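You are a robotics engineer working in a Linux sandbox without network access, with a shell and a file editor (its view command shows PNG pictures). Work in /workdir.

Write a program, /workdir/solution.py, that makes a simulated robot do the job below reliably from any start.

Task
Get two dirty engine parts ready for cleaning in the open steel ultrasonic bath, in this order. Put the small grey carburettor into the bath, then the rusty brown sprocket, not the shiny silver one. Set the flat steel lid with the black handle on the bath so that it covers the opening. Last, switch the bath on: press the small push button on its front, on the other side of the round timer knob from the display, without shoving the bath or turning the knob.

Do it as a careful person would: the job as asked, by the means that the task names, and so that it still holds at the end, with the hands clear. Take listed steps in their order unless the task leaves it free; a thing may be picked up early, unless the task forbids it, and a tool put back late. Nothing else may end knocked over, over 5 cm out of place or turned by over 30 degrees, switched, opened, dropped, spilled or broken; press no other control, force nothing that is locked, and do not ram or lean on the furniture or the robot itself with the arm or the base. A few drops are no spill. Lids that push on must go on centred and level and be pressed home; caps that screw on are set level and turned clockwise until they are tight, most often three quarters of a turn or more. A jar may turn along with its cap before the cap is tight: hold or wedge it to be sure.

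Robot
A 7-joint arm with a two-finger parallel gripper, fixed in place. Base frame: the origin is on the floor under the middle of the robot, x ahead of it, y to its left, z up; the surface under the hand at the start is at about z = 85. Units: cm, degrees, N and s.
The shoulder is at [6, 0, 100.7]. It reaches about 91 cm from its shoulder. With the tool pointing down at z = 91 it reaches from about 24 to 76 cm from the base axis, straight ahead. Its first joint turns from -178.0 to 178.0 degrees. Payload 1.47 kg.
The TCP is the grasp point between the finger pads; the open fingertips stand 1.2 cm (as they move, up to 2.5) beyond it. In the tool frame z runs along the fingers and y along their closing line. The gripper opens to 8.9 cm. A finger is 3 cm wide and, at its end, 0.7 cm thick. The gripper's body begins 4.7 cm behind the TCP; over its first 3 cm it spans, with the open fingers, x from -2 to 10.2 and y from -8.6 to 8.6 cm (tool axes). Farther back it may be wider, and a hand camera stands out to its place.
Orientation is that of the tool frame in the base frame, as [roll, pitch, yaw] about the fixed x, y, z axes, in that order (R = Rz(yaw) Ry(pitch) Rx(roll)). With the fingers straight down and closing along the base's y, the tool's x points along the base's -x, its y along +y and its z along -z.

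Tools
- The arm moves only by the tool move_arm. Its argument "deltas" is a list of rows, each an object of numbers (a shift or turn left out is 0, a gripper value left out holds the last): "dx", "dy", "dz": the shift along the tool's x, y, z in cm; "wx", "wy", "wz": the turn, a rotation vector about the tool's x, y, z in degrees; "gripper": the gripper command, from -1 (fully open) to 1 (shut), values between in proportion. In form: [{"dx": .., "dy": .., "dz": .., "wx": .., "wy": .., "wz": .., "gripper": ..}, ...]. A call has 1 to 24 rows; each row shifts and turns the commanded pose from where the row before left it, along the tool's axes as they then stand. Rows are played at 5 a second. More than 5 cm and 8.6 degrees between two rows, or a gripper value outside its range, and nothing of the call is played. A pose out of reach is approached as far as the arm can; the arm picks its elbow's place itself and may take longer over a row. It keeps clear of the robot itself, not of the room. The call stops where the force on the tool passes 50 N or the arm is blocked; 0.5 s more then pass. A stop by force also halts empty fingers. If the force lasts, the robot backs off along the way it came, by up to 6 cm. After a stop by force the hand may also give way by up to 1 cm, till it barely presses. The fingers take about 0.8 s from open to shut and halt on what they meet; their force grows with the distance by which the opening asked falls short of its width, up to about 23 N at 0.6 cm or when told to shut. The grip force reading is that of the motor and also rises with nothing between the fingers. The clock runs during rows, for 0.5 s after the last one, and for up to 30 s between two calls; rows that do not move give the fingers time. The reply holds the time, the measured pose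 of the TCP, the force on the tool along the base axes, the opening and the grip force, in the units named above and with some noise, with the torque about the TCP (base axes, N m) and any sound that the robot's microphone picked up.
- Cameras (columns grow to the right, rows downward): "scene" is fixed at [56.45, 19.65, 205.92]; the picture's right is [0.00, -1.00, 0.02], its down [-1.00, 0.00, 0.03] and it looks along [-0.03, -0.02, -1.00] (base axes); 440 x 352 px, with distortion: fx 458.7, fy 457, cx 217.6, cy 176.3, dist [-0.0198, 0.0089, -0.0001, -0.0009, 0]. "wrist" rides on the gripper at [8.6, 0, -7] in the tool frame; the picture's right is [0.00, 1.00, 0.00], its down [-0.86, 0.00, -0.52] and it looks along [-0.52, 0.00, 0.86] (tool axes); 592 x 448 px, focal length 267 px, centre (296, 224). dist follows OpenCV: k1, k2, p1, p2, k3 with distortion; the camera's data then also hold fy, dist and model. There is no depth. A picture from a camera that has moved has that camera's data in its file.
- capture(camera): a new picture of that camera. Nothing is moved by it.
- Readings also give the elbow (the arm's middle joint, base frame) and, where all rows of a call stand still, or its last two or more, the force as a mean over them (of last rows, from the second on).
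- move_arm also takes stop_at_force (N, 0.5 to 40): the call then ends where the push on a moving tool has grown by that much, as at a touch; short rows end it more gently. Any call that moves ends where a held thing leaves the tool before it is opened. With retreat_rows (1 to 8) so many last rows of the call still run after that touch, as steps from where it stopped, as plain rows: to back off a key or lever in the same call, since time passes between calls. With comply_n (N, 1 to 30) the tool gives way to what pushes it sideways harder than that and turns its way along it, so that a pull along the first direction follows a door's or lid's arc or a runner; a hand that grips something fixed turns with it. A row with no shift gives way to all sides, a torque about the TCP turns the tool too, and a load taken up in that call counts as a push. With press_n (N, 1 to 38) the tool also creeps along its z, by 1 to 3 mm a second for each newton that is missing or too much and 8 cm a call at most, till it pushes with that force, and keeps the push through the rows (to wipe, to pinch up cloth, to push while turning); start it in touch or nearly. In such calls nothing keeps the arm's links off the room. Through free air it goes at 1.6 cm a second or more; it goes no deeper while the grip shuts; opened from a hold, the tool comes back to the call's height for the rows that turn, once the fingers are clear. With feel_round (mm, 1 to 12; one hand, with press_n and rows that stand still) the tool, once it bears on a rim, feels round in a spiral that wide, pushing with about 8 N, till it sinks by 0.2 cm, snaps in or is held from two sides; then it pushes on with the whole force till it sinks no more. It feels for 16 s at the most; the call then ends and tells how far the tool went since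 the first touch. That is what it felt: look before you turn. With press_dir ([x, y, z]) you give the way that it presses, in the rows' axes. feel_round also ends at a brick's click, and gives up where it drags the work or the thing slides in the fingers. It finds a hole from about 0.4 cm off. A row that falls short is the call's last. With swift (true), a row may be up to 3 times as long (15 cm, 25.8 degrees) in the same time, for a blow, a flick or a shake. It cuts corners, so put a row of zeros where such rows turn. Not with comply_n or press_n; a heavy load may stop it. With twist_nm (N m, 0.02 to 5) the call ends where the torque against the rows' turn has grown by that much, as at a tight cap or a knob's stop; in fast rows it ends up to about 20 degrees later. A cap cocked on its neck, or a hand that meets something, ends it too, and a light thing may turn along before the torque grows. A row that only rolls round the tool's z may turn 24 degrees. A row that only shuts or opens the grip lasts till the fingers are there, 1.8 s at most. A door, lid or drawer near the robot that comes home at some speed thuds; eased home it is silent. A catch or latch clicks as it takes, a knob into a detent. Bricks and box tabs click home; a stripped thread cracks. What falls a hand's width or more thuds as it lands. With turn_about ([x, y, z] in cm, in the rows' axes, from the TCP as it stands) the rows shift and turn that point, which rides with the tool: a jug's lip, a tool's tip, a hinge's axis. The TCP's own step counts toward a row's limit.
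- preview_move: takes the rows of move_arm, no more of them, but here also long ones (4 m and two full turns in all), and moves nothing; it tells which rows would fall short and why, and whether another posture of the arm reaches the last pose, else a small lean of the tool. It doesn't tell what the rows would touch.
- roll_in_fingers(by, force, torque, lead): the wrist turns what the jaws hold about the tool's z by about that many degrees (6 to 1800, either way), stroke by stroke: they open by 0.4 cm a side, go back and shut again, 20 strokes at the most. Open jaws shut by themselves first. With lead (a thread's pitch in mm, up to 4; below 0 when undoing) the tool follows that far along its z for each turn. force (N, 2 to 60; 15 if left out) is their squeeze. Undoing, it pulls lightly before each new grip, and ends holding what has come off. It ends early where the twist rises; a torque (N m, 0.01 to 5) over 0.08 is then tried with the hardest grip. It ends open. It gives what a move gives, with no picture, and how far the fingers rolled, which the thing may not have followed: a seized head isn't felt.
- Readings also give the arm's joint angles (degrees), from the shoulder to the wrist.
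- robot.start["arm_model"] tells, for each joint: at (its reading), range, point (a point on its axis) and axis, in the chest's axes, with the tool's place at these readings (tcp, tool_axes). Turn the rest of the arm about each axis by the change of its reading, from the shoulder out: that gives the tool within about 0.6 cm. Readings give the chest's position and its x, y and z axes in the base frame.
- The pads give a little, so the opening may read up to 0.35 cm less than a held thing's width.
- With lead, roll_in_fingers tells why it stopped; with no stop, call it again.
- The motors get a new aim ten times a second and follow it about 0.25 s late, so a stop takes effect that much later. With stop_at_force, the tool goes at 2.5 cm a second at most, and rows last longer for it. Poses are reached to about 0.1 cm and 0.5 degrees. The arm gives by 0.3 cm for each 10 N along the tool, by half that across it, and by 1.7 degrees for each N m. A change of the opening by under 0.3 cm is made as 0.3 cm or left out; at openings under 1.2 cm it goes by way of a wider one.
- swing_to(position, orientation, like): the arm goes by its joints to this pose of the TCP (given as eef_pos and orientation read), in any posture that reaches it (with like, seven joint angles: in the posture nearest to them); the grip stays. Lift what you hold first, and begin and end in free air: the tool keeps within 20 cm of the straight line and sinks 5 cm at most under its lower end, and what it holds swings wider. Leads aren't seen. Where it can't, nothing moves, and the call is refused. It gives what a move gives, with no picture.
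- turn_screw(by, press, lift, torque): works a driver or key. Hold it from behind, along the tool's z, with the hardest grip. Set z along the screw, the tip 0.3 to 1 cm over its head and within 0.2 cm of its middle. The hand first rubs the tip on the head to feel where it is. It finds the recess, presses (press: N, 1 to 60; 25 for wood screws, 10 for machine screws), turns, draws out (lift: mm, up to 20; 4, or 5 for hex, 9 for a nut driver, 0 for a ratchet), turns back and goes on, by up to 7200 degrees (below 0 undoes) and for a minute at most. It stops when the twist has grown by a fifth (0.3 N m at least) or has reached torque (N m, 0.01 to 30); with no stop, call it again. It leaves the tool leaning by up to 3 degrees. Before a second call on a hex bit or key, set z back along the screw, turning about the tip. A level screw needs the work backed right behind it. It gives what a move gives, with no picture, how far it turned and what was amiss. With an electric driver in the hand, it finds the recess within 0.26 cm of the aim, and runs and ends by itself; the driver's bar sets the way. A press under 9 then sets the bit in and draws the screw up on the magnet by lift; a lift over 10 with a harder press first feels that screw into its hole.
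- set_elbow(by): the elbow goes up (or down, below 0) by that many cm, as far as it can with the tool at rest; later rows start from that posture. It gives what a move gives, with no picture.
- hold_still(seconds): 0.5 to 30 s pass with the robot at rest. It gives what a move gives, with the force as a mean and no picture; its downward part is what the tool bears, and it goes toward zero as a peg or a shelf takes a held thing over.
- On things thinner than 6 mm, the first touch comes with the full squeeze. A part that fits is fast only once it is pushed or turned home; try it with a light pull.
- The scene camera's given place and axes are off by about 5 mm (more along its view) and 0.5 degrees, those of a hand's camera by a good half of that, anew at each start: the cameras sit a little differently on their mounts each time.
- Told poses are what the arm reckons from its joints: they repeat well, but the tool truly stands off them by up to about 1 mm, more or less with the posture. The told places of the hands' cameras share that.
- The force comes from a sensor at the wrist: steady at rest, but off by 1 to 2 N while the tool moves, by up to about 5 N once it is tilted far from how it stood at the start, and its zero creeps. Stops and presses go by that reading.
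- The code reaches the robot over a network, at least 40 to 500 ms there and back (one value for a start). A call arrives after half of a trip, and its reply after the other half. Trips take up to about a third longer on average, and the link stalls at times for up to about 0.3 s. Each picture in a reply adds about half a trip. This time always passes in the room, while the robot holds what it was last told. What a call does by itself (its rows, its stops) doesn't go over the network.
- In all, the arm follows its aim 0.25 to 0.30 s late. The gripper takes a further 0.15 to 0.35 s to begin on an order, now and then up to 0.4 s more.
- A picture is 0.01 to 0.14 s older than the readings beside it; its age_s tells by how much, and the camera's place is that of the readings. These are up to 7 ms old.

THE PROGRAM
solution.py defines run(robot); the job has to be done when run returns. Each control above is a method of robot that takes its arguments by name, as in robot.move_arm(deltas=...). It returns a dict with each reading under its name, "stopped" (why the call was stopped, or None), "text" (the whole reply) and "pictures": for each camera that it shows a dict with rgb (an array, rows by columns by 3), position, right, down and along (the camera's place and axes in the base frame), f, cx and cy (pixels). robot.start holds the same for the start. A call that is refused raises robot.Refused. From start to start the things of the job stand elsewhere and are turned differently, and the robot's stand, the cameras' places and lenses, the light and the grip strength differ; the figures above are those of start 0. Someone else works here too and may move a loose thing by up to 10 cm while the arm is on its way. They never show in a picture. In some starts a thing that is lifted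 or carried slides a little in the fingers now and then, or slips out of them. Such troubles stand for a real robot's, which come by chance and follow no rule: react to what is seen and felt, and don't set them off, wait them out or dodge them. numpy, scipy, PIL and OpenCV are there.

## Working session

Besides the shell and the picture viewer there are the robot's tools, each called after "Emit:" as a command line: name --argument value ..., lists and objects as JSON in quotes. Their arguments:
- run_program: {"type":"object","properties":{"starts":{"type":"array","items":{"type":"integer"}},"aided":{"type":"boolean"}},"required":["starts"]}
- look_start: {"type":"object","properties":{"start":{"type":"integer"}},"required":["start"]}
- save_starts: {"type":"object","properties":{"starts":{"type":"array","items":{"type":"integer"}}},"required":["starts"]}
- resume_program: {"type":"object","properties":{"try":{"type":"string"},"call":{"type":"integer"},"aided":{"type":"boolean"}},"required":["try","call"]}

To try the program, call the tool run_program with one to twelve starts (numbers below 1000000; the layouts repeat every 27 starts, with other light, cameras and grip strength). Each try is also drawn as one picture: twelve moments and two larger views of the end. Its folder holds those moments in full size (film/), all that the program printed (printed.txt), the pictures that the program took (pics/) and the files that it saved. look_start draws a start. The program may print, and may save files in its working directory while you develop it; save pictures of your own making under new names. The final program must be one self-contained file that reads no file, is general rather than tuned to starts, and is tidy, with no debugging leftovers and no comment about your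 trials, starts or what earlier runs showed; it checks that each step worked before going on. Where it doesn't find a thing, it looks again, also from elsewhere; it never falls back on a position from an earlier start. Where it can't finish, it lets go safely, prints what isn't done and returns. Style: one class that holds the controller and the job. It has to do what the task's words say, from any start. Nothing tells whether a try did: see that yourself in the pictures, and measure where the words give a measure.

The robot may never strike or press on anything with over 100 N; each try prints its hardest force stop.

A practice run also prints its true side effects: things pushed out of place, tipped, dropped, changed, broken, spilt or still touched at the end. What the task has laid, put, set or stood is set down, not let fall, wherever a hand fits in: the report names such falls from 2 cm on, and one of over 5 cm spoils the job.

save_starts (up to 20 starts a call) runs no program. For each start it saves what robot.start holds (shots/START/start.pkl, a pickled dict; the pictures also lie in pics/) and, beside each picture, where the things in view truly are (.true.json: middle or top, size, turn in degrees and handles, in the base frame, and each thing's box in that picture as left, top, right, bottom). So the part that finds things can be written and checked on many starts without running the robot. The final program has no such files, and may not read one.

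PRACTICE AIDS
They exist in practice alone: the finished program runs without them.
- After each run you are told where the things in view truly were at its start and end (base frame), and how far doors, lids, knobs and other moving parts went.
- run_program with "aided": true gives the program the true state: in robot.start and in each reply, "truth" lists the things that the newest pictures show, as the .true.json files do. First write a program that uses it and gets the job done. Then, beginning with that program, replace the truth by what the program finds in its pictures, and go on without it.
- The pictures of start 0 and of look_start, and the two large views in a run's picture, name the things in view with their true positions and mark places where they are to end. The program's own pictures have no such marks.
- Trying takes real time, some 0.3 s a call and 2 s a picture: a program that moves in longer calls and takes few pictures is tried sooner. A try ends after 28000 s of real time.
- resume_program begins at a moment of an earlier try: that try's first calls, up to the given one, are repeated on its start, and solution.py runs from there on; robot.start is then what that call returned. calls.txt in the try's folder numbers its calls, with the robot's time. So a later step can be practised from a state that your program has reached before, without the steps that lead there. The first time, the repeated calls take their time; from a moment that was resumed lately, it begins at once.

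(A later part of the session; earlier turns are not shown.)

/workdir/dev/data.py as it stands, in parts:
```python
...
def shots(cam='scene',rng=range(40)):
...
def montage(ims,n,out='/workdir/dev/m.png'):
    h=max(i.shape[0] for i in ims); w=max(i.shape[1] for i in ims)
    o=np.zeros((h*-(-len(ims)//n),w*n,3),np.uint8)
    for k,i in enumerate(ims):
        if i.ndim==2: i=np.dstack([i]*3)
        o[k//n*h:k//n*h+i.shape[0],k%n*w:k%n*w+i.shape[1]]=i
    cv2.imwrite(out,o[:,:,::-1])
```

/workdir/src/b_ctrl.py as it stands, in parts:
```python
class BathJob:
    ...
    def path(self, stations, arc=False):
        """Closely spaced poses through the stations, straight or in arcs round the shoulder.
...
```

```bash
cd /workdir && cat dev/v.py && cat dev/data.py dev/t7.py dev/t8.py dev/show.py; ls; ls runs | tail -40
```

```text
import itertools, functools
from collections import namedtuple
import cv2, numpy as np
from scipy.optimize import least_squares
from scipy.spatial import ConvexHull
from scipy.spatial.transform import Rotation
BENCH=85.; RIM=18.; RIM_HALF=(13.5,8.8); TANK_HALF=(10.7,6.0); TANK_FLOOR=6.
def wrap(angle, period=360.0): return (angle + period / 2) % period - period / 2
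def along(yaw): return np.array([np.cos(np.radians(yaw)), np.sin(np.radians(yaw)), 0.0])
def axes(poses):
    poses = np.asarray(poses, float)
    angles = np.stack([180 + poses[..., 5], -poses[..., 4], poses[..., 3]], -1)
    return Rotation.from_euler('xyz', angles, degrees=True).as_matrix()
def fingertip(opening): return np.sqrt(5.5 ** 2 - (opening / 2 - 0.9) ** 2) - 3.0
def lattice(xs, ys, zs): return np.array(list(itertools.product(xs, ys, zs)), float)
Place = namedtuple('Place', 'origin frame')
def spin(yaw): return np.column_stack([along(yaw), along(yaw + 90), [0, 0, 1]])
def upright(point, yaw): return Place(np.array(point, float), spin(yaw))
def yaw_of(place): return np.degrees(np.arctan2(place.frame[1, 0], place.frame[0, 0]))
def to_base(place, points): return np.asarray(points, float) @ place.frame.T + place.origin
def to_own(place, points): return (np.asarray(points, float) - place.origin) @ place.frame
def nudged(place, change):
    """A place shifted by the first three numbers and turned by the rotation vector after them."""
    return Place(place.origin + change[:3], cv2.Rodrigues(np.radians(change[3:]))[0] @ place.frame)

View = namedtuple('View', 'rgb clear eye matrix')

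def project(view, points):
    own = to_own(view.eye, points) @ view.matrix.T
    return own[..., :2] / np.maximum(own[..., 2:], 0.1)

def sight(view, pixel):
    ray = view.eye.frame @ np.linalg.solve(view.matrix, [*pixel, 1.0])
    return ray / np.linalg.norm(ray)

def sample(image, pixels):
    pixels = np.asarray(pixels, np.float32)
    return cv2.remap(image, pixels[..., 0], pixels[..., 1], cv2.INTER_LINEAR)

def remounted(view, error):
    """The view of a camera that stands off its told place by an error along its own axes."""
    return view._replace(eye=Place(to_base(view.eye, error), view.eye.frame))

def make_view(pic, pose=None, opening=None, mount=np.zeros(3)):
    matrix = np.array([[pic['f'], 0, pic['cx'] - 0.5], [0, pic.get('fy', pic['f']), pic['cy'] - 0.5], [0, 0, 1.0]])
    rgb = cv2.undistort(np.ascontiguousarray(pic['rgb']), matrix, np.array(pic.get('dist', np.zeros(5)), float))
    clear = np.zeros(rgb.shape[:2], np.uint8); clear[3:-3, 3:-3] = 1
    view = View(rgb, clear, Place(np.array(pic['position'], float), np.column_stack([pic['right'], pic['down'], pic['along']])), matrix)
    if pose is not None:
        view = remounted(view, mount)
        half, tip = opening / 2, fingertip(opening)
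        finger = np.vstack([lattice([-1.8, 1.8], [half - 0.25, half + 1.0], [tip + 0.25]), lattice([-1.8, 1.8], [half - 0.25, half + 1.9], [tip - 3.7])])
        link = np.vstack([lattice([-1.2, 1.6], [half - 0.2, half + 2.4], [tip - 3.2]), lattice([-1.2, 1.6], [1.5, 5.4 + 0.45 * opening], [-3.8 - 0.35 * opening])])
        for part in (finger, link, finger * [1, -1, 1], link * [1, -1, 1], lattice([-2.6, 2.6], [-5.5, 5.5], [-4.4, -6])):
            cv2.fillConvexPoly(clear, cv2.convexHull(project(view, part @ axes(pose).T + pose[:3]).astype(np.int32)), 0)
    return view

def dashes(*lines, pitch=0.6):
    """Short pieces along the polylines, as pairs of points, leaving out the corners."""
    pieces = []
    for line in lines:
        for a, b in zip(line, line[1:]):
            points = np.linspace(a, b, 4 + int(np.linalg.norm(np.subtract(b, a)) / pitch))[1:-1]
            pieces += zip(points, points[1:])
    return np.array(pieces)

def rectangle(half, z):
    return np.array([(x * half[0], y * half[1], z) for x, y in [(1, 1), (-1, 1), (-1, -1), (1, -1), (1, 1)]])

RIM_EDGES = dashes(rectangle(RIM_HALF, RIM), rectangle(TANK_HALF, RIM)[::-1])

def finger_edges(opening, g=(1.35, 1.64, 0.1, -0.035, 0.7)):
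    half, tip = opening / 2 + g[2], fingertip(opening) + g[3]
    line = np.array([(g[0], half + g[4], tip), (g[0], half, tip), (-g[1], half, tip), (-g[1], half, tip - 3)])
    return dashes(line[::-1], line * [1, -1, 1], pitch=0.15)

def find_edges(view, pieces, reach, hidden=True):
    """Near each piece in sight, the strongest step up in brightness toward its left.

    Gives the middles of the pieces that have one, with the steps' pixels and normals.
    """
    ends = project(view, pieces)
    normals = np.diff(ends, axis=1)[:, 0, ::-1] * [1, -1]
    normals /= np.linalg.norm(normals, axis=1, keepdims=True) + 1e-9
    lines = ends.mean(1)[:, None] + np.arange(-reach, reach + 0.01, 0.25)[:, None] * normals[:, None]
    grey = cv2.GaussianBlur(view.rgb.astype(np.float32) @ np.float32([0.25, 0.25, 0.5]), (0, 0), 0.8)
    steps = sample(grey, lines + normals[:, None]) - sample(grey, lines - normals[:, None])
    found = np.flatnonzero((steps.max(1) > 8) & (sample(view.clear, lines).min(1) | (not hidden) > 0))
    return found, lines[found, steps.argmax(1)[found]], normals[found]

def fit_rim(view, bath, fingers=None, dbg=False):
    """Fit the bath to its rim's edges; with the fingers' edges given, also the camera's mounting error."""
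    def state(change):
        place = nudged(bath, [*change[:2], 0, 0, 0, change[2]])
        return place, remounted(view, change[3:] * (fingers is not None)), to_base(place, RIM_EDGES)
    def misses(change):
        _, seen, rim = state(change)
        return np.concatenate([np.sum((project(seen, pieces[index].mean(1)) - pixels) * normals, axis=1)
                               for pieces, (index, pixels, normals) in zip([rim, fingers], found)] + [change[3:]])
    change = np.zeros(6)
    scale = view.matrix[0, 0] / np.linalg.norm(view.eye.origin - to_base(bath, [0, 0, RIM]))
    for reach in np.maximum(2.0, scale * np.array([1.6, 1.0, 0.5, 0.3])):
        _, seen, rim = state(change)
        found = [find_edges(seen, rim, reach)]
        if fingers is not None:
            found.append(find_edges(seen, fingers, reach, False))
        change = least_squares(misses, change, loss="cauchy", f_scale=reach / 3).x
    r=misses(change)
    share = np.sum(np.abs(r[:len(found[0][0])]) < 1) / len(RIM_EDGES)
    if dbg: return state(change)[0], share, change[3:], r, found
    return state(change)[0], share, change[3:]

def span(start, end): return np.linspace(start, end, 2 + int(abs(end - start) / 0.3))
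def block(low, high): return lattice(*map(span, low, high))
def drum(axis, start, end, radius, middle=(0, 0, 0)):
    """Points on a cylinder along one of the axes."""
    ring = [np.roll([run, *(size * along(angle)[:2])], axis) for run in span(start, end) for size in (radius, radius / 2) for angle in range(0, 360, 20)]
    return np.array(ring) + middle

CARB = [block((-2.0, -2.0, -3.85), (2.0, 2.0, -1.6)), block((-2.25, -2.25, -1.6), (2.25, 2.25, -1.3)),
        drum(0, -2.3, 2.3, 1.4), drum(0, -3.55, -2.3, 1.78),
        np.vstack([drum(0, 2.3, 2.9, 1.9), drum(0, 2.3, 2.9, 0.6, (0, 2.4, 0)), drum(0, 2.3, 2.9, 0.6, (0, -2.4, 0))]),
        drum(0, 2.9, 3.55, 0.25, (0, 2.4, 0)), drum(0, 2.9, 3.55, 0.25, (0, -2.4, 0)),
        drum(2, 0, 2.6, 1.2), drum(2, 2.6, 3.35, 1.4), drum(2, 3.35, 4.75, 0.38)]
def corners(parts): return [part[ConvexHull(part).vertices] for part in parts]
def silhouette(view, place, parts):
    mask = np.zeros(view.rgb.shape[:2], np.uint8)
    for part in parts:
        cv2.fillConvexPoly(mask, cv2.convexHull((project(view, to_base(place, part)) * 8).astype(np.int32)), 1, shift=3)
    return mask
def closeup(view, point, half, size=96):
    """A square cut-out round a point of the room."""
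    pixel = project(view, point)
    scale = size / 2 / half * to_own(view.eye, point)[2] / view.matrix[0, 0]
    warp = np.array([[scale, 0, size / 2 - scale * pixel[0]], [0, scale, size / 2 - scale * pixel[1]], [0, 0, 1]])
    return View(cv2.warpAffine(view.rgb, warp[:2], (size, size)), cv2.warpAffine(view.clear, warp[:2], (size, size), flags=cv2.INTER_NEAREST), view.eye, warp @ view.matrix)

LID_HALF=(13.1,8.4); LID_TOP=.5; HANDLE=2.65
GRID = np.arange(-96, 96, 0.5)
def plan(view, image, z):
    """A picture redrawn as a plan of the level z, and where it is in sight."""
    points = np.dstack([*np.meshgrid(GRID, GRID), np.full((len(GRID),) * 2, z)])
    pixels = project(view, points)
    return sample(image, pixels), sample(view.clear, pixels) * (to_own(view.eye, points)[..., 2] > 1)

def peaks(score, count=5):
    """The highest local maxima of a plan, as (score, row, column)."""
    rows, columns = np.nonzero((score >= cv2.dilate(score, np.ones((15, 15)))) & (score > 0))
    return sorted(zip(score[rows, columns], rows, columns), reverse=True)[:count]

def bench_colour(view):
    colours = view.rgb[view.clear > 0][::7].astype(float)
    red, green, blue = colours.T
    yellow = (blue < 0.65 * green) & (red > 0.9 * green) & (red < 1.5 * green)
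    return np.median(colours[yellow] if yellow.mean() > 0.01 else colours, axis=0)

def ramp(value, low, high):
    return np.clip((value - low) / (high - low), 0, 1).astype(np.float32)

def likeness(name, rgb, bench):
    """How much each pixel has the colour of a thing, from 0 to 1."""
    red, green, blue = np.moveaxis(cv2.GaussianBlur(rgb.astype(np.float32), (0, 0), 0.7) + 10, 2, 0)
    if name == 'sprocket':
        slope = np.log((bench[0] + 10) / (bench[1] + 10)) / max(0.4, np.log((bench[1] + 10) / (bench[2] + 10)))
        return ramp(np.log(red / green) - slope * np.abs(np.log(green / blue)), 0.1, 0.25) * ramp(green / red, 0.35, 0.45)
    if name == 'carburettor':
        brightest = np.maximum.reduce([red, green, blue])
        return ramp(brightest / bench[0], 0.85, 0.55) * ramp(np.minimum(green, blue) / brightest, 0.35, 0.55) * ramp(red / brightest, 0.65, 0.8) * ramp(green / red, .68, .8)
    return ramp(blue / bench[0], 0.65, 0.45)

BLOBS = {'sprocket': (0.6, 2.6, 3.8, 5.5), 'carburettor': (4.0, 2.8, 5.5, 7.5), 'lid': (HANDLE, 0.6, 5.0, 8.0)}
def spot(name, view, level):
    """Spots on a level that differ from their surroundings as the thing would, as (score, point)."""
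    height, core, near, far = BLOBS[name]
    image, seen = plan(view, likeness(name, view.rgb, bench_colour(view)), level + height)
    radius = np.hypot(*np.mgrid[-16:17, -16:17]) / 2
    means = []
    for region in (radius <= core, (radius >= near) & (radius <= far)):
        kernel = np.float32(region) / region.sum()
        cover = cv2.filter2D(np.float32(seen), -1, kernel)
        means.append(np.where(cover > 0.6, cv2.filter2D(image * seen, -1, kernel) / np.maximum(cover, 0.6), np.nan))
    score = np.nan_to_num(means[0] - 1.5 * means[1]).astype(np.float32)
    return [(value, np.array([GRID[column], GRID[row], level + height])) for value, row, column in peaks(score, 12)]

def spot_bath(view):
    """Likely places of the bath, by how much of its rim's outline shows there."""
    grey, seen = plan(view, cv2.GaussianBlur(view.rgb[..., 2].astype(np.float32), (0, 0), 0.8), BENCH + RIM)
    slopes = np.array(np.gradient(cv2.GaussianBlur(grey, (0, 0), 1.0)))[::-1] * cv2.erode(seen, np.ones((7, 7)))
    slopes /= np.linalg.norm(slopes, axis=0) + 6
    yaws, scores = np.arange(0, 180, 4), []
    for yaw in yaws:
        pieces = RIM_EDGES @ spin(yaw).T
        lefts = np.cross([0, 0, 1], pieces[:, 1] - pieces[:, 0])
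        columns, rows = np.round(2 * pieces.mean(1)[:, :2] + 34).astype(int).T
        kernels = np.zeros((2, 69, 69), np.float32)
        kernels[:, rows, columns] = (lefts / np.linalg.norm(lefts, axis=1, keepdims=True)).T[:2] / len(pieces)
        scores.append(sum(cv2.filter2D(slope, -1, kernel) for slope, kernel in zip(slopes, kernels)))
    best = np.argmax(scores, axis=0)
    return [(value, upright([GRID[column], GRID[row], BENCH], yaws[best[row, column]])) for value, row, column in peaks(np.max(scores, axis=0))]
import glob,pickle,numpy as np,cv2,json
NAMES = {'bath': 'ultrasonic bath', 'lid': 'bath lid', 'sprocket': 'worn drive sprocket', 'carburettor': 'carburettor'}
def items(pattern, runs=('010','011','014')):
    for r in runs:
        for f in sorted(glob.glob(f'/workdir/runs/{r}_*/p??_{pattern}.pkl')):
            pic,pose,op,tr=pickle.load(open(f,'rb'))
            T={k:t for k,v in NAMES.items() for t in tr if t['name']==v}
            yield f.split('/')[-2].replace('start','')+'/'+f.split('/')[-1][:-4],pic,pose,op,T
def shots(cam='scene',rng=range(40)):
    for n in rng:
        s=pickle.load(open(f'/workdir/shots/{n}/start.pkl','rb'))
        T={}
        for c in ('scene','wrist'):
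            for t in json.load(open(f'/workdir/shots/{n}/pics/000_{c}.true.json'))['things']:
                for k,v in NAMES.items():
                    if t['name']==v: T[k]=t
        yield n,s,s['pictures'][cam],T
def montage(ims,n,out='/workdir/dev/m.png'):
    h=max(i.shape[0] for i in ims); w=max(i.shape[1] for i in ims)
    o=np.zeros((h*-(-len(ims)//n),w*n,3),np.uint8)
    for k,i in enumerate(ims):
        if i.ndim==2: i=np.dstack([i]*3)
        o[k//n*h:k//n*h+i.shape[0],k%n*w:k%n*w+i.shape[1]]=i
    cv2.imwrite(out,o[:,:,::-1])
import sys,time; sys.path.insert(0,'/workdir/dev')
from data import *; from v import *
mounts=pickle.load(open('/workdir/dev/mounts.pkl','rb'))
def seg(cu):
    rgb=cu.rgb.copy(); n=len(rgb)
    r=np.hypot(*(np.mgrid[:n,:n]-n/2+.5))/(n/2)
    ring=(r>.85)&(cu.clear>0)
    back=np.median(rgb[ring],axis=0)
    rgb[cu.clear==0]=back
    val=rgb.max(2)/back.max()
    lab=np.where(r>.85,cv2.GC_BGD,np.where((val<.62)|(r<.2),cv2.GC_PR_FGD,cv2.GC_PR_BGD)).astype(np.uint8)
    lab[cu.clear==0]=cv2.GC_BGD
    init=lab&1
    cv2.grabCut(rgb,lab,None,None,None,3,cv2.GC_INIT_WITH_MASK)
    return lab&1,init
ims=[]
rng=np.random.default_rng(0)
for pat in ('carburettor_look','carb_lying','carb_around','carburettor_near','bath','setback'):
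    for k,(tag,pic,pose,op,T) in enumerate(items(pat,('011','014'))):
        run=tag.split('/')[0]; c=T.get('carburettor')
        if not c or pic['rgb'].shape[1]<500: continue
        if pat=='bath' and (c['centre'][2]<92 or k%9): continue
        if pat=='carburettor_near' and c['tilt']<20: continue
        if pat in('carb_around','setback') and k%2: continue
        v=make_view(pic,pose,op,mounts[run])
        o=np.array(c['centre'])-[0,0,.4]+rng.normal(0,.4,3)
        cu=closeup(v,o,7,112)
        if cu.clear.mean()<.5: continue
        m,init=seg(cu); im=np.clip(cu.rgb*1.3,0,255).astype(np.uint8); im=cv2.resize(im,None,fx=1.5,fy=1.5)
        cv2.drawContours(im,cv2.findContours(cv2.resize(m,None,fx=1.5,fy=1.5),cv2.RETR_LIST,cv2.CHAIN_APPROX_NONE)[0],-1,(255,0,255),1); ims.append(im)
print(len(ims)); montage(ims[:60],10)
import sys,time; sys.path.insert(0,'/workdir/dev')
from data import *; from v import *
from multiprocessing import Pool
def one(n):
    cv2.setNumThreads(1)
    n,s,pic,T=next(shots(rng=[n])); v=make_view(pic); out={}
    for name in T:
        t=time.time()
        C=[(a,b.origin) for a,b in spot_bath(v)] if name=='bath' else spot(name,v,85.)
        C=[c for c in C if 22<np.hypot(c[1][0]-6,c[1][1])<(90 if name=='bath' else 80)]
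        d=[np.linalg.norm(c[1][:2]-T[name]['centre'][:2]) for c in C]
        k=next((i for i,x in enumerate(d) if x<4),-1)
        oth=[c for i,c in enumerate(C) if d[i]>4]
        out[name]=(k,C[k][0] if k>=0 else 0,d[k] if k>=0 else 9,oth[0][0] if oth else 0,time.time()-t,oth[0][1] if oth else None)
    return out
with Pool(8) as p: R=p.map(one,range(100))
for name in NAMES:
    a=np.array([r[name][:5] for r in R if name in r]); print(name,len(a),'rank',np.bincount(a[:,0].astype(int)+1),'score',np.percentile(a[:,1],[0,5,50]).round(2),'err',np.percentile(a[:,2],[50,95,100]).round(1),'other',np.percentile(a[:,3],[50,95,100]).round(2),a[:,4].mean().round(2))
    print('   ',[(n,r[name][0],round(float(r[name][1]),2),round(float(r[name][3]),2),r[name][5]) for n,r in enumerate(R) if name in r and r[name][0]!=0][:8])
import sys,pickle,cv2,numpy as np
n=int(sys.argv[1]); ims=[]
for f in sys.argv[2:]:
    if f.endswith('.pkl'): im=pickle.load(open(f,'rb'))[0]['rgb'][:,:,::-1].copy()
    else: im=cv2.imread(f)
    o=np.zeros((448,592,3),np.uint8)
    if im.shape[0]>448 or im.shape[1]>592:
        k=min(448/im.shape[0],592/im.shape[1]); im=cv2.resize(im,None,fx=k,fy=k,interpolation=cv2.INTER_AREA)
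    o[:im.shape[0],:im.shape[1]]=im[:448,:592]
    cv2.putText(o,f.split('/')[-1][:-4],(5,20),0,0.6,(0,0,255),2); ims.append(o)
while len(ims)%n: ims.append(ims[0]*0)
cv2.imwrite('dev/m.png',np.vstack([np.hstack(ims[i:i+n]) for i in range(0,len(ims),n)]))
build.sh
dev
pics
runs
shots
solution.py
src
start0
002_start1
004_start0
005_start0
006_start0
007_start0
008_start11
009_start0
010_start11
010_start14
010_start20
010_start21
011_start1
011_start2
011_start3
011_start4
011_start5
011_start6
012_start1
013_start6
014_start10
014_start12
014_start13
014_start15
014_start16
014_start17
014_start6
014_start7
014_start8
014_start9
015_start10
016_start1
```

```bash
cd /workdir && python - <<'E'
import sys; sys.path.insert(0,'dev')
from data import *
ims=[pic['rgb'] for n,s,pic,T in shots('scene',range(0,12))]
montage(ims,4)
E
ls runs/014_start7 runs/014_start10; cat shots/3/pics/000_scene.true.json | head -c 3000
```

```text
runs/014_start10:
calls.txt
film
film.png
log.txt
p01_park.pkl
p02_bath.pkl
p03_carburettor_look.pkl
p04_carburettor_near.pkl
p05_carb_around.pkl
p06_carb_held.pkl
p07_carb_over.pkl
p08_carb_down.pkl
p09_carb_after.pkl
p10_bath.pkl
p11_sprocket_look.pkl
p12_sprocket_near.pkl
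p13_spr_around.pkl
p14_spr_held.pkl
p15_setback.pkl
p16_setback.pkl
p17_bath.pkl
pics
printed.txt
solution.py

runs/014_start7:
calls.txt
film
film.png
log.txt
p01_park.pkl
p02_bath.pkl
p03_carburettor_look.pkl
p04_carburettor_near.pkl
p05_carb_around.pkl
p06_carb_held.pkl
p07_setback.pkl
p08_setback.pkl
p09_carb_lying.pkl
p10_carb_lying.pkl
p11_carb_lying.pkl
pics
printed.txt
solution.py
{"time_s": 0.0, "things": [{"name": "carburettor", "centre": [37.8, -20.4, 89.3], "size": [7.1, 6.0, 8.6], "yaw": 112.0, "tilt": 0, "foot_top_z": [85.0, 93.6], "box": [217, 180, 237, 199]}, {"name": "ultrasonic bath", "centre": [62.4, -46.8, 94.0], "size": [27.0, 17.6, 18.0], "yaw": -135.0, "tilt": 0, "foot_top_z": [85.0, 103.0], "box": [98, 102, 181, 192]}, {"name": "worn drive sprocket", "centre": [38.6, -41.4, 85.3], "size": [6.1, 6.1, 0.6], "yaw": 119.0, "tilt": 0, "foot_top_z": [85.0, 85.6], "box": [199, 144, 213, 157]}, {"name": "bath lid", "centre": [61.4, -4.2, 86.6], "size": [26.2, 16.8, 3.1], "yaw": 71.0, "tilt": 0, "foot_top_z": [85.0, 88.1], "handles": [[61.4, -4.2, 87.6]], "box": [158, 217, 207, 292]}]}
```

View /workdir/dev/m.png

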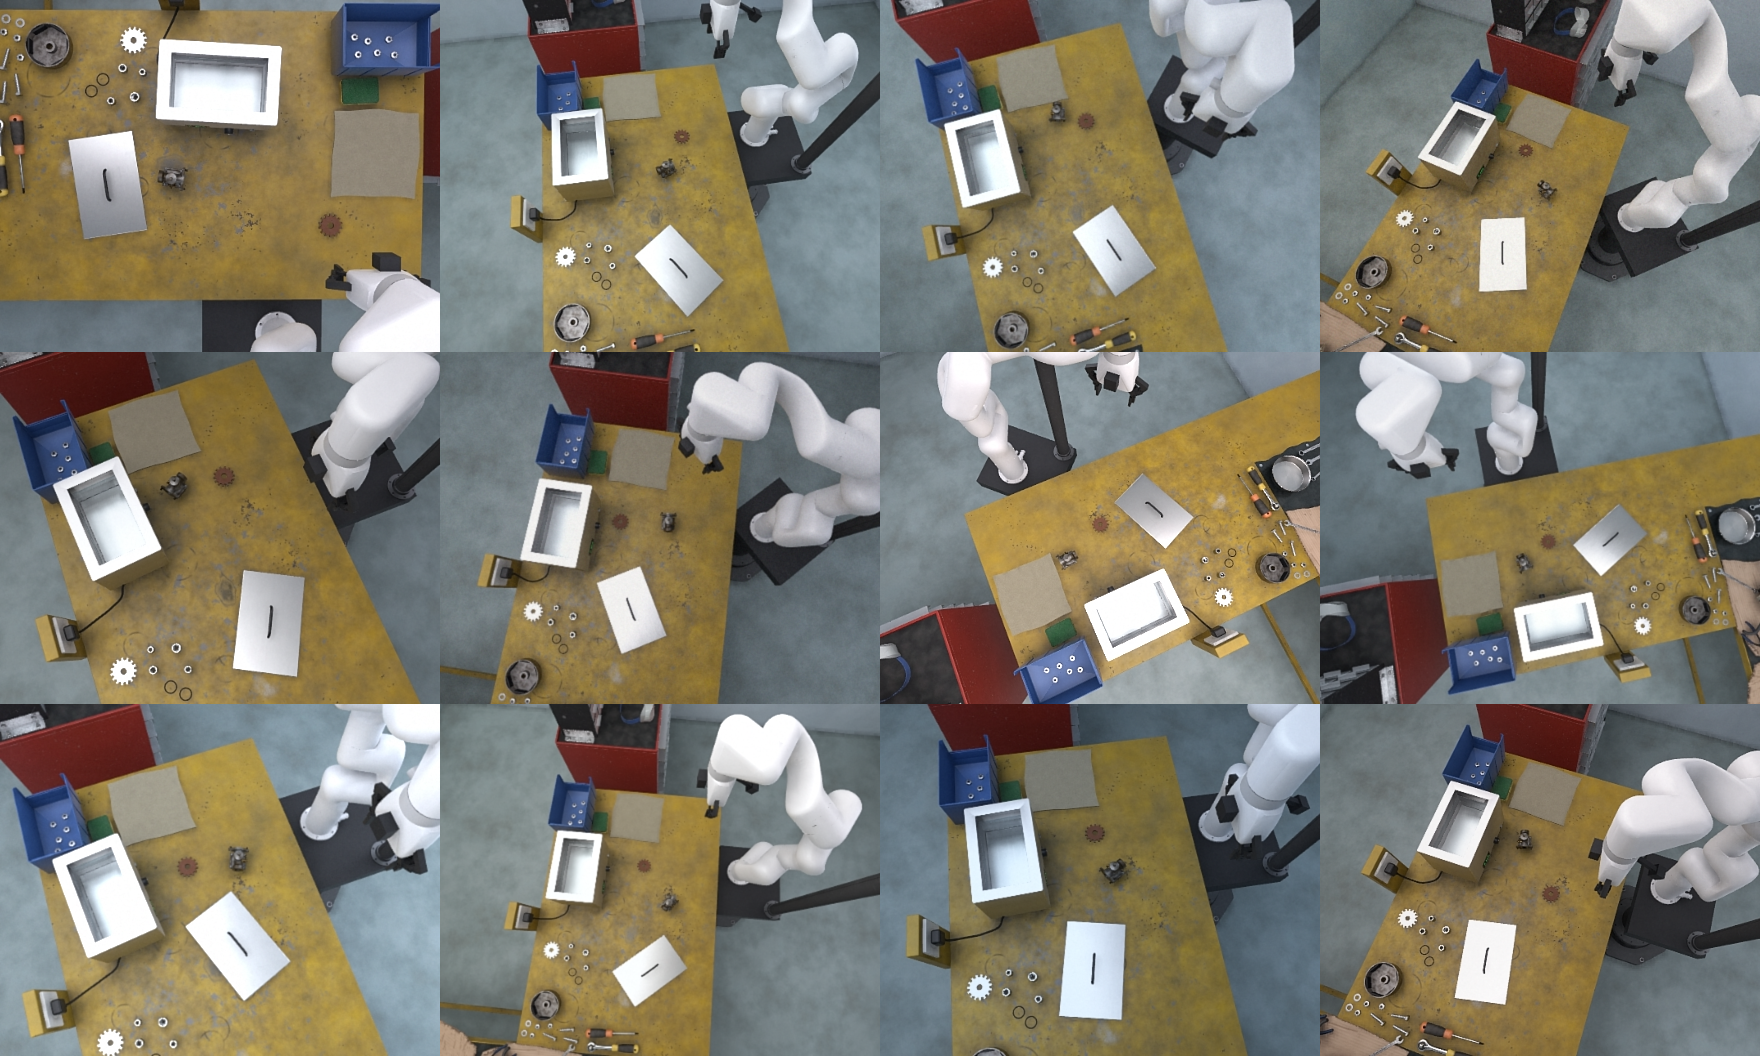

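```bash
cd /workdir && python dev/show.py 3 runs/014_start10/p17_bath.pkl runs/014_start10/p02_bath.pkl runs/014_start8/p09_carb_after.pkl runs/014_start12/p10_bath.pkl runs/014_start8/*lid_look.pkl runs/014_start8/*lid_near.pkl runs/014_start8/*lid_around.pkl runs/014_start8/*_panel.pkl $(ls runs/014_start8/*_bath.pkl | tail -1); grep -h -B1 SETBACK runs/01[1-6]_*/log.txt | cut -c1-200
```

```text
opening 1.4 1.41 0.0 [0.1, 0.1, 0.1] [48.36 17.26 93.24 15.1  12.3  -0.1 ]
SETBACK the fingers did not get the carburettor
--
follow [54.62 18.74 97.32 13.2  12.2  -0.1 ] -> [54.69 18.74 97.34 13.1  12.2   0.  ] [-0.1, 0.0, 0.0] 1.35 [3.6, 1.4, 18.2, 118.0, -2.9, 48.7, 10.3] stopped in row 6: the held thing left the tool; th
SETBACK the carburettor slipped out of the fingers
--
follow [59.57 19.91 91.97 16.   22.    0.  ] -> [59.65 19.89 94.28 15.8  22.2   0.1 ] [0.0, -0.2, 0.2] 4.65 [3.8, 7.9, 17.3, 120.1, -7.8, 30.4, 10.6] stopped in row 6: the force on the tool changed by
SETBACK the fingers met something above the carburettor
--
follow [ 51.29 -28.37 108.48 -70.83  25.86  -0.12] -> [  42.79  -25.    100.84 -110.7    19.6    -0.2 ] [0.0, -0.3, -0.4] 1.4 [-72.8, -11.2, 44.6, 121.0, -12.8, 65.1, 87.4] stopped in row 6: the held 
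SETBACK the carburettor slipped out of the fingers
--
follow [ 36.42 -32.4   91.03  68.    16.5    0.  ] -> [ 36.45 -32.46  93.53  68.2   16.5    0.1 ] [-0.5, 0.1, -0.2] 4.59 [-63.9, 3.8, 10.6, 117.4, 14.3, 68.4, -127.9] stopped in row 5: the force on th
SETBACK the fingers met something above the carburettor
--
follow [ 36.42 -32.5   91.03  68.    16.5    0.  ] -> [ 36.44 -32.54  93.4   68.2   16.7   -0.1 ] [-0.4, 0.2, -0.1] 4.64 [-27.2, 4.3, -27.2, 117.4, 17.2, 68.8, -130.3] stopped in row 5: the force on t
SETBACK the fingers met something above the carburettor
--
follow [ 75.18   9.42 109.86   3.    16.     0.  ] -> [ 74.47   9.32 109.95   3.    15.9   -0.2 ] [0.3, -0.1, 0.5] 4.87 [16.5, 36.9, -16.1, 49.3, 9.0, 79.0, 1.3] stopped in row 16: the held thing left
SETBACK the sprocket slipped out of the fingers
--
follow [ 45.2  -11.31  97.32 -34.9   11.9    0.  ] -> [ 45.21 -11.34  97.37 -34.9   11.9    0.  ] [0.0, 0.0, 0.0] 1.4 [-23.1, -20.3, 8.2, 139.3, -1.5, 49.6, 20.6] stopped in row 6: the held thing left
SETBACK the carburettor slipped out of the fingers
--
opening 1.4 1.4 0.1 [0.1, 0.2, 0.2] [ 44.9  -11.93  93.35 -36.3   12.1    0.1 ]
SETBACK the fingers did not get the carburettor
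--
follow [ 72.21  -0.49  93.06  61.3   -0.2  -20.4 ] -> [ 72.27  -0.42  93.11  61.3   -0.1  -20.5 ] [0.1, 0.2, 0.3] 0.0 [-21.0, 30.3, 29.1, 91.2, -33.9, 48.4, -38.9] stopped in row 6: the held thing lef
SETBACK the lid slipped out of the fingers
--
follow [ 76.1   10.   113.65   0.    21.     0.  ] -> [ 58.29   4.39 108.43   4.7   18.1   -0.1 ] [0.3, -0.1, -0.3] 1.4 [-13.0, -5.7, 17.0, 109.5, 2.1, 57.8, -1.4] stopped in row 7: the held thing lef
SETBACK the carburettor slipped out of the fingers
--
follow [ 61.27  19.16 109.84  32.17  -0.06  13.44] -> [ 50.78  24.79 105.87 110.1   -0.    13.4 ] [0.2, -0.3, 0.2] 0.0 [17.4, 19.9, 13.9, 75.1, -2.2, 98.8, -79.1] stopped in row 7: the held thing left
SETBACK the lid slipped out of the fingers
--
opening 1.4 1.37 0.1 [0.3, -0.5, 0.2] [39.83 20.09 93.31 55.   12.1   0.1 ]
SETBACK the fingers did not get the carburettor
--
follow [ 75.89  15.   113.61  -0.    22.5    0.  ] -> [ 40.    21.32 101.85  41.7   14.4    0.1 ] [0.0, -0.4, 0.1] 1.4 [23.7, -25.8, 6.2, 137.3, 7.1, 54.5, -15.5] stopped in row 5: the held thing left
SETBACK the carburettor slipped out of the fingersTraceback (most recent call last):
  File "/workdir/dev/show.py", line 4, in <module>
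    if f.endswith('.pkl'): im=pickle.load(open(f,'rb'))[0]['rgb'][:,:,::-1].copy()
                                          ~~~~^^^^^^^^
FileNotFoundError: [Errno 2] No such file or directory: 'runs/014_start12/p10_bath.pkl'
```

View /workdir/dev/m.png

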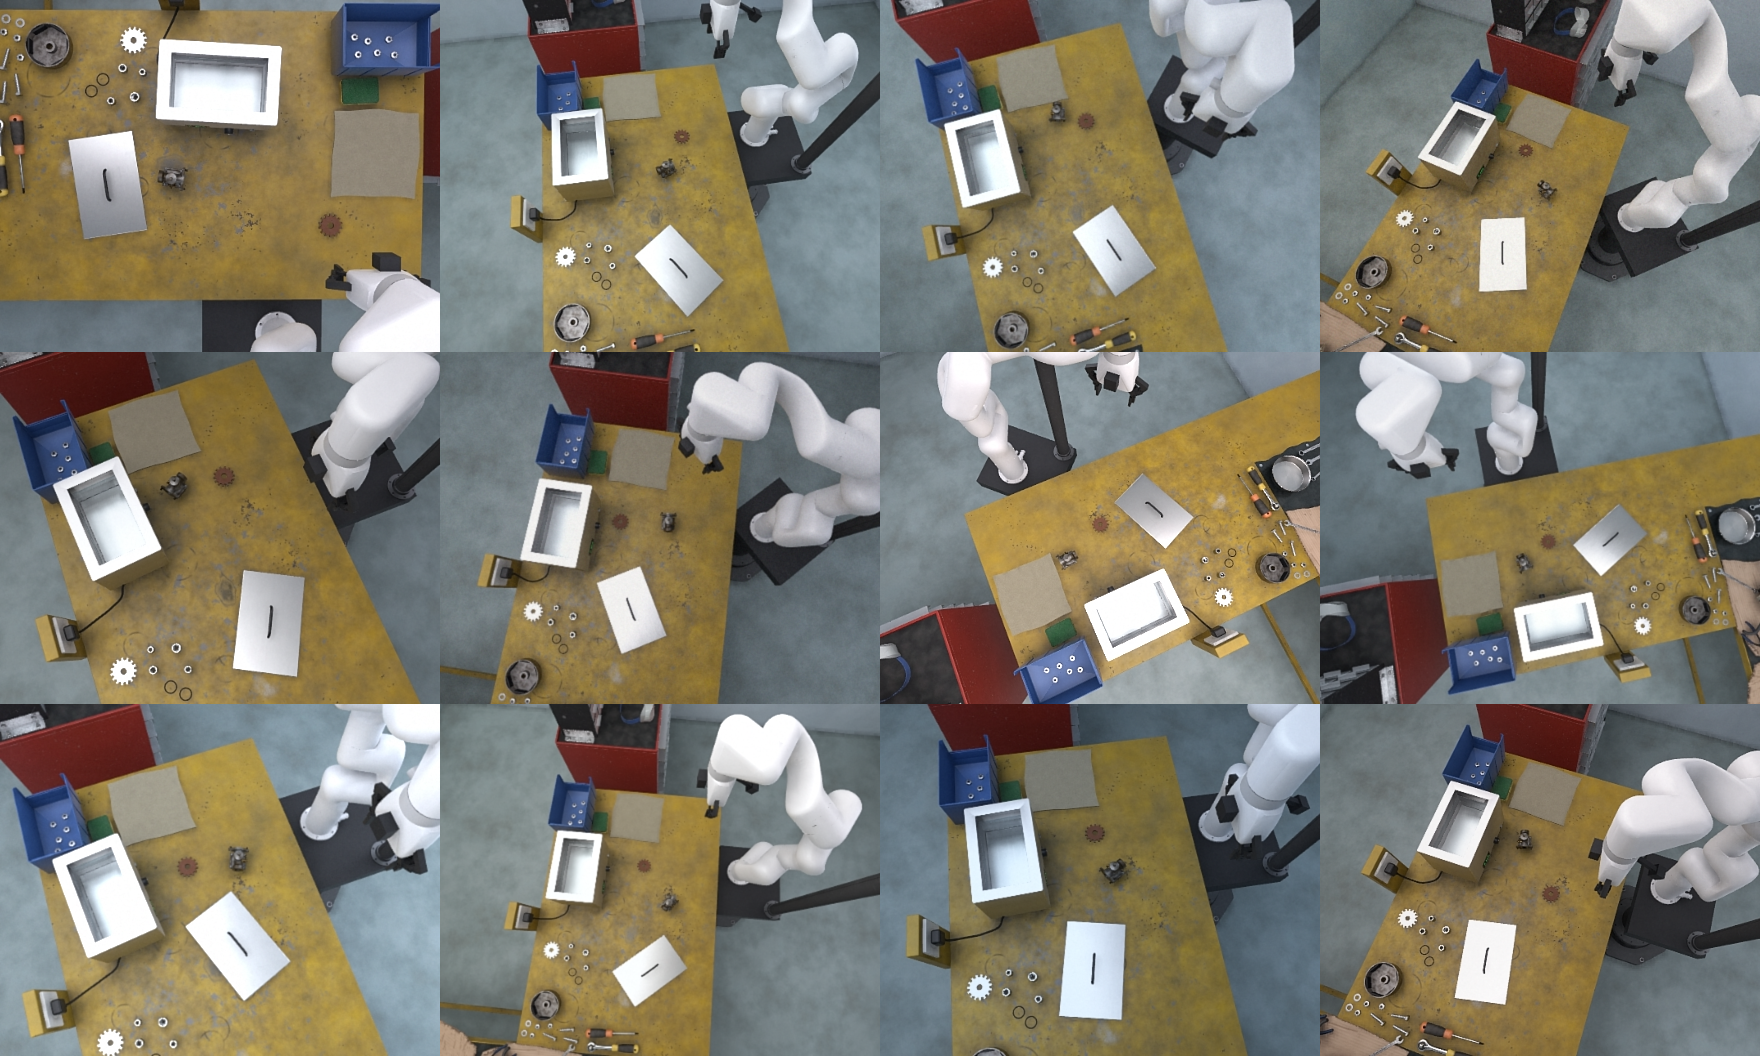

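```bash
cd /workdir && python dev/show.py 3 runs/014_start10/p17_bath.pkl runs/014_start10/p02_bath.pkl runs/014_start8/*carb_after.pkl $(ls runs/014_start8/*_bath.pkl | tail -2) runs/014_start8/*lid_look.pkl runs/014_start8/*lid_around.pkl runs/014_start8/*_panel.pkl runs/014_start8/*spr_around.pkl && python -c "
import cv2; i=cv2.imread('/workdir/dev/m.png'); print(i.shape)"
```

```text
(1792, 1776, 3)
```

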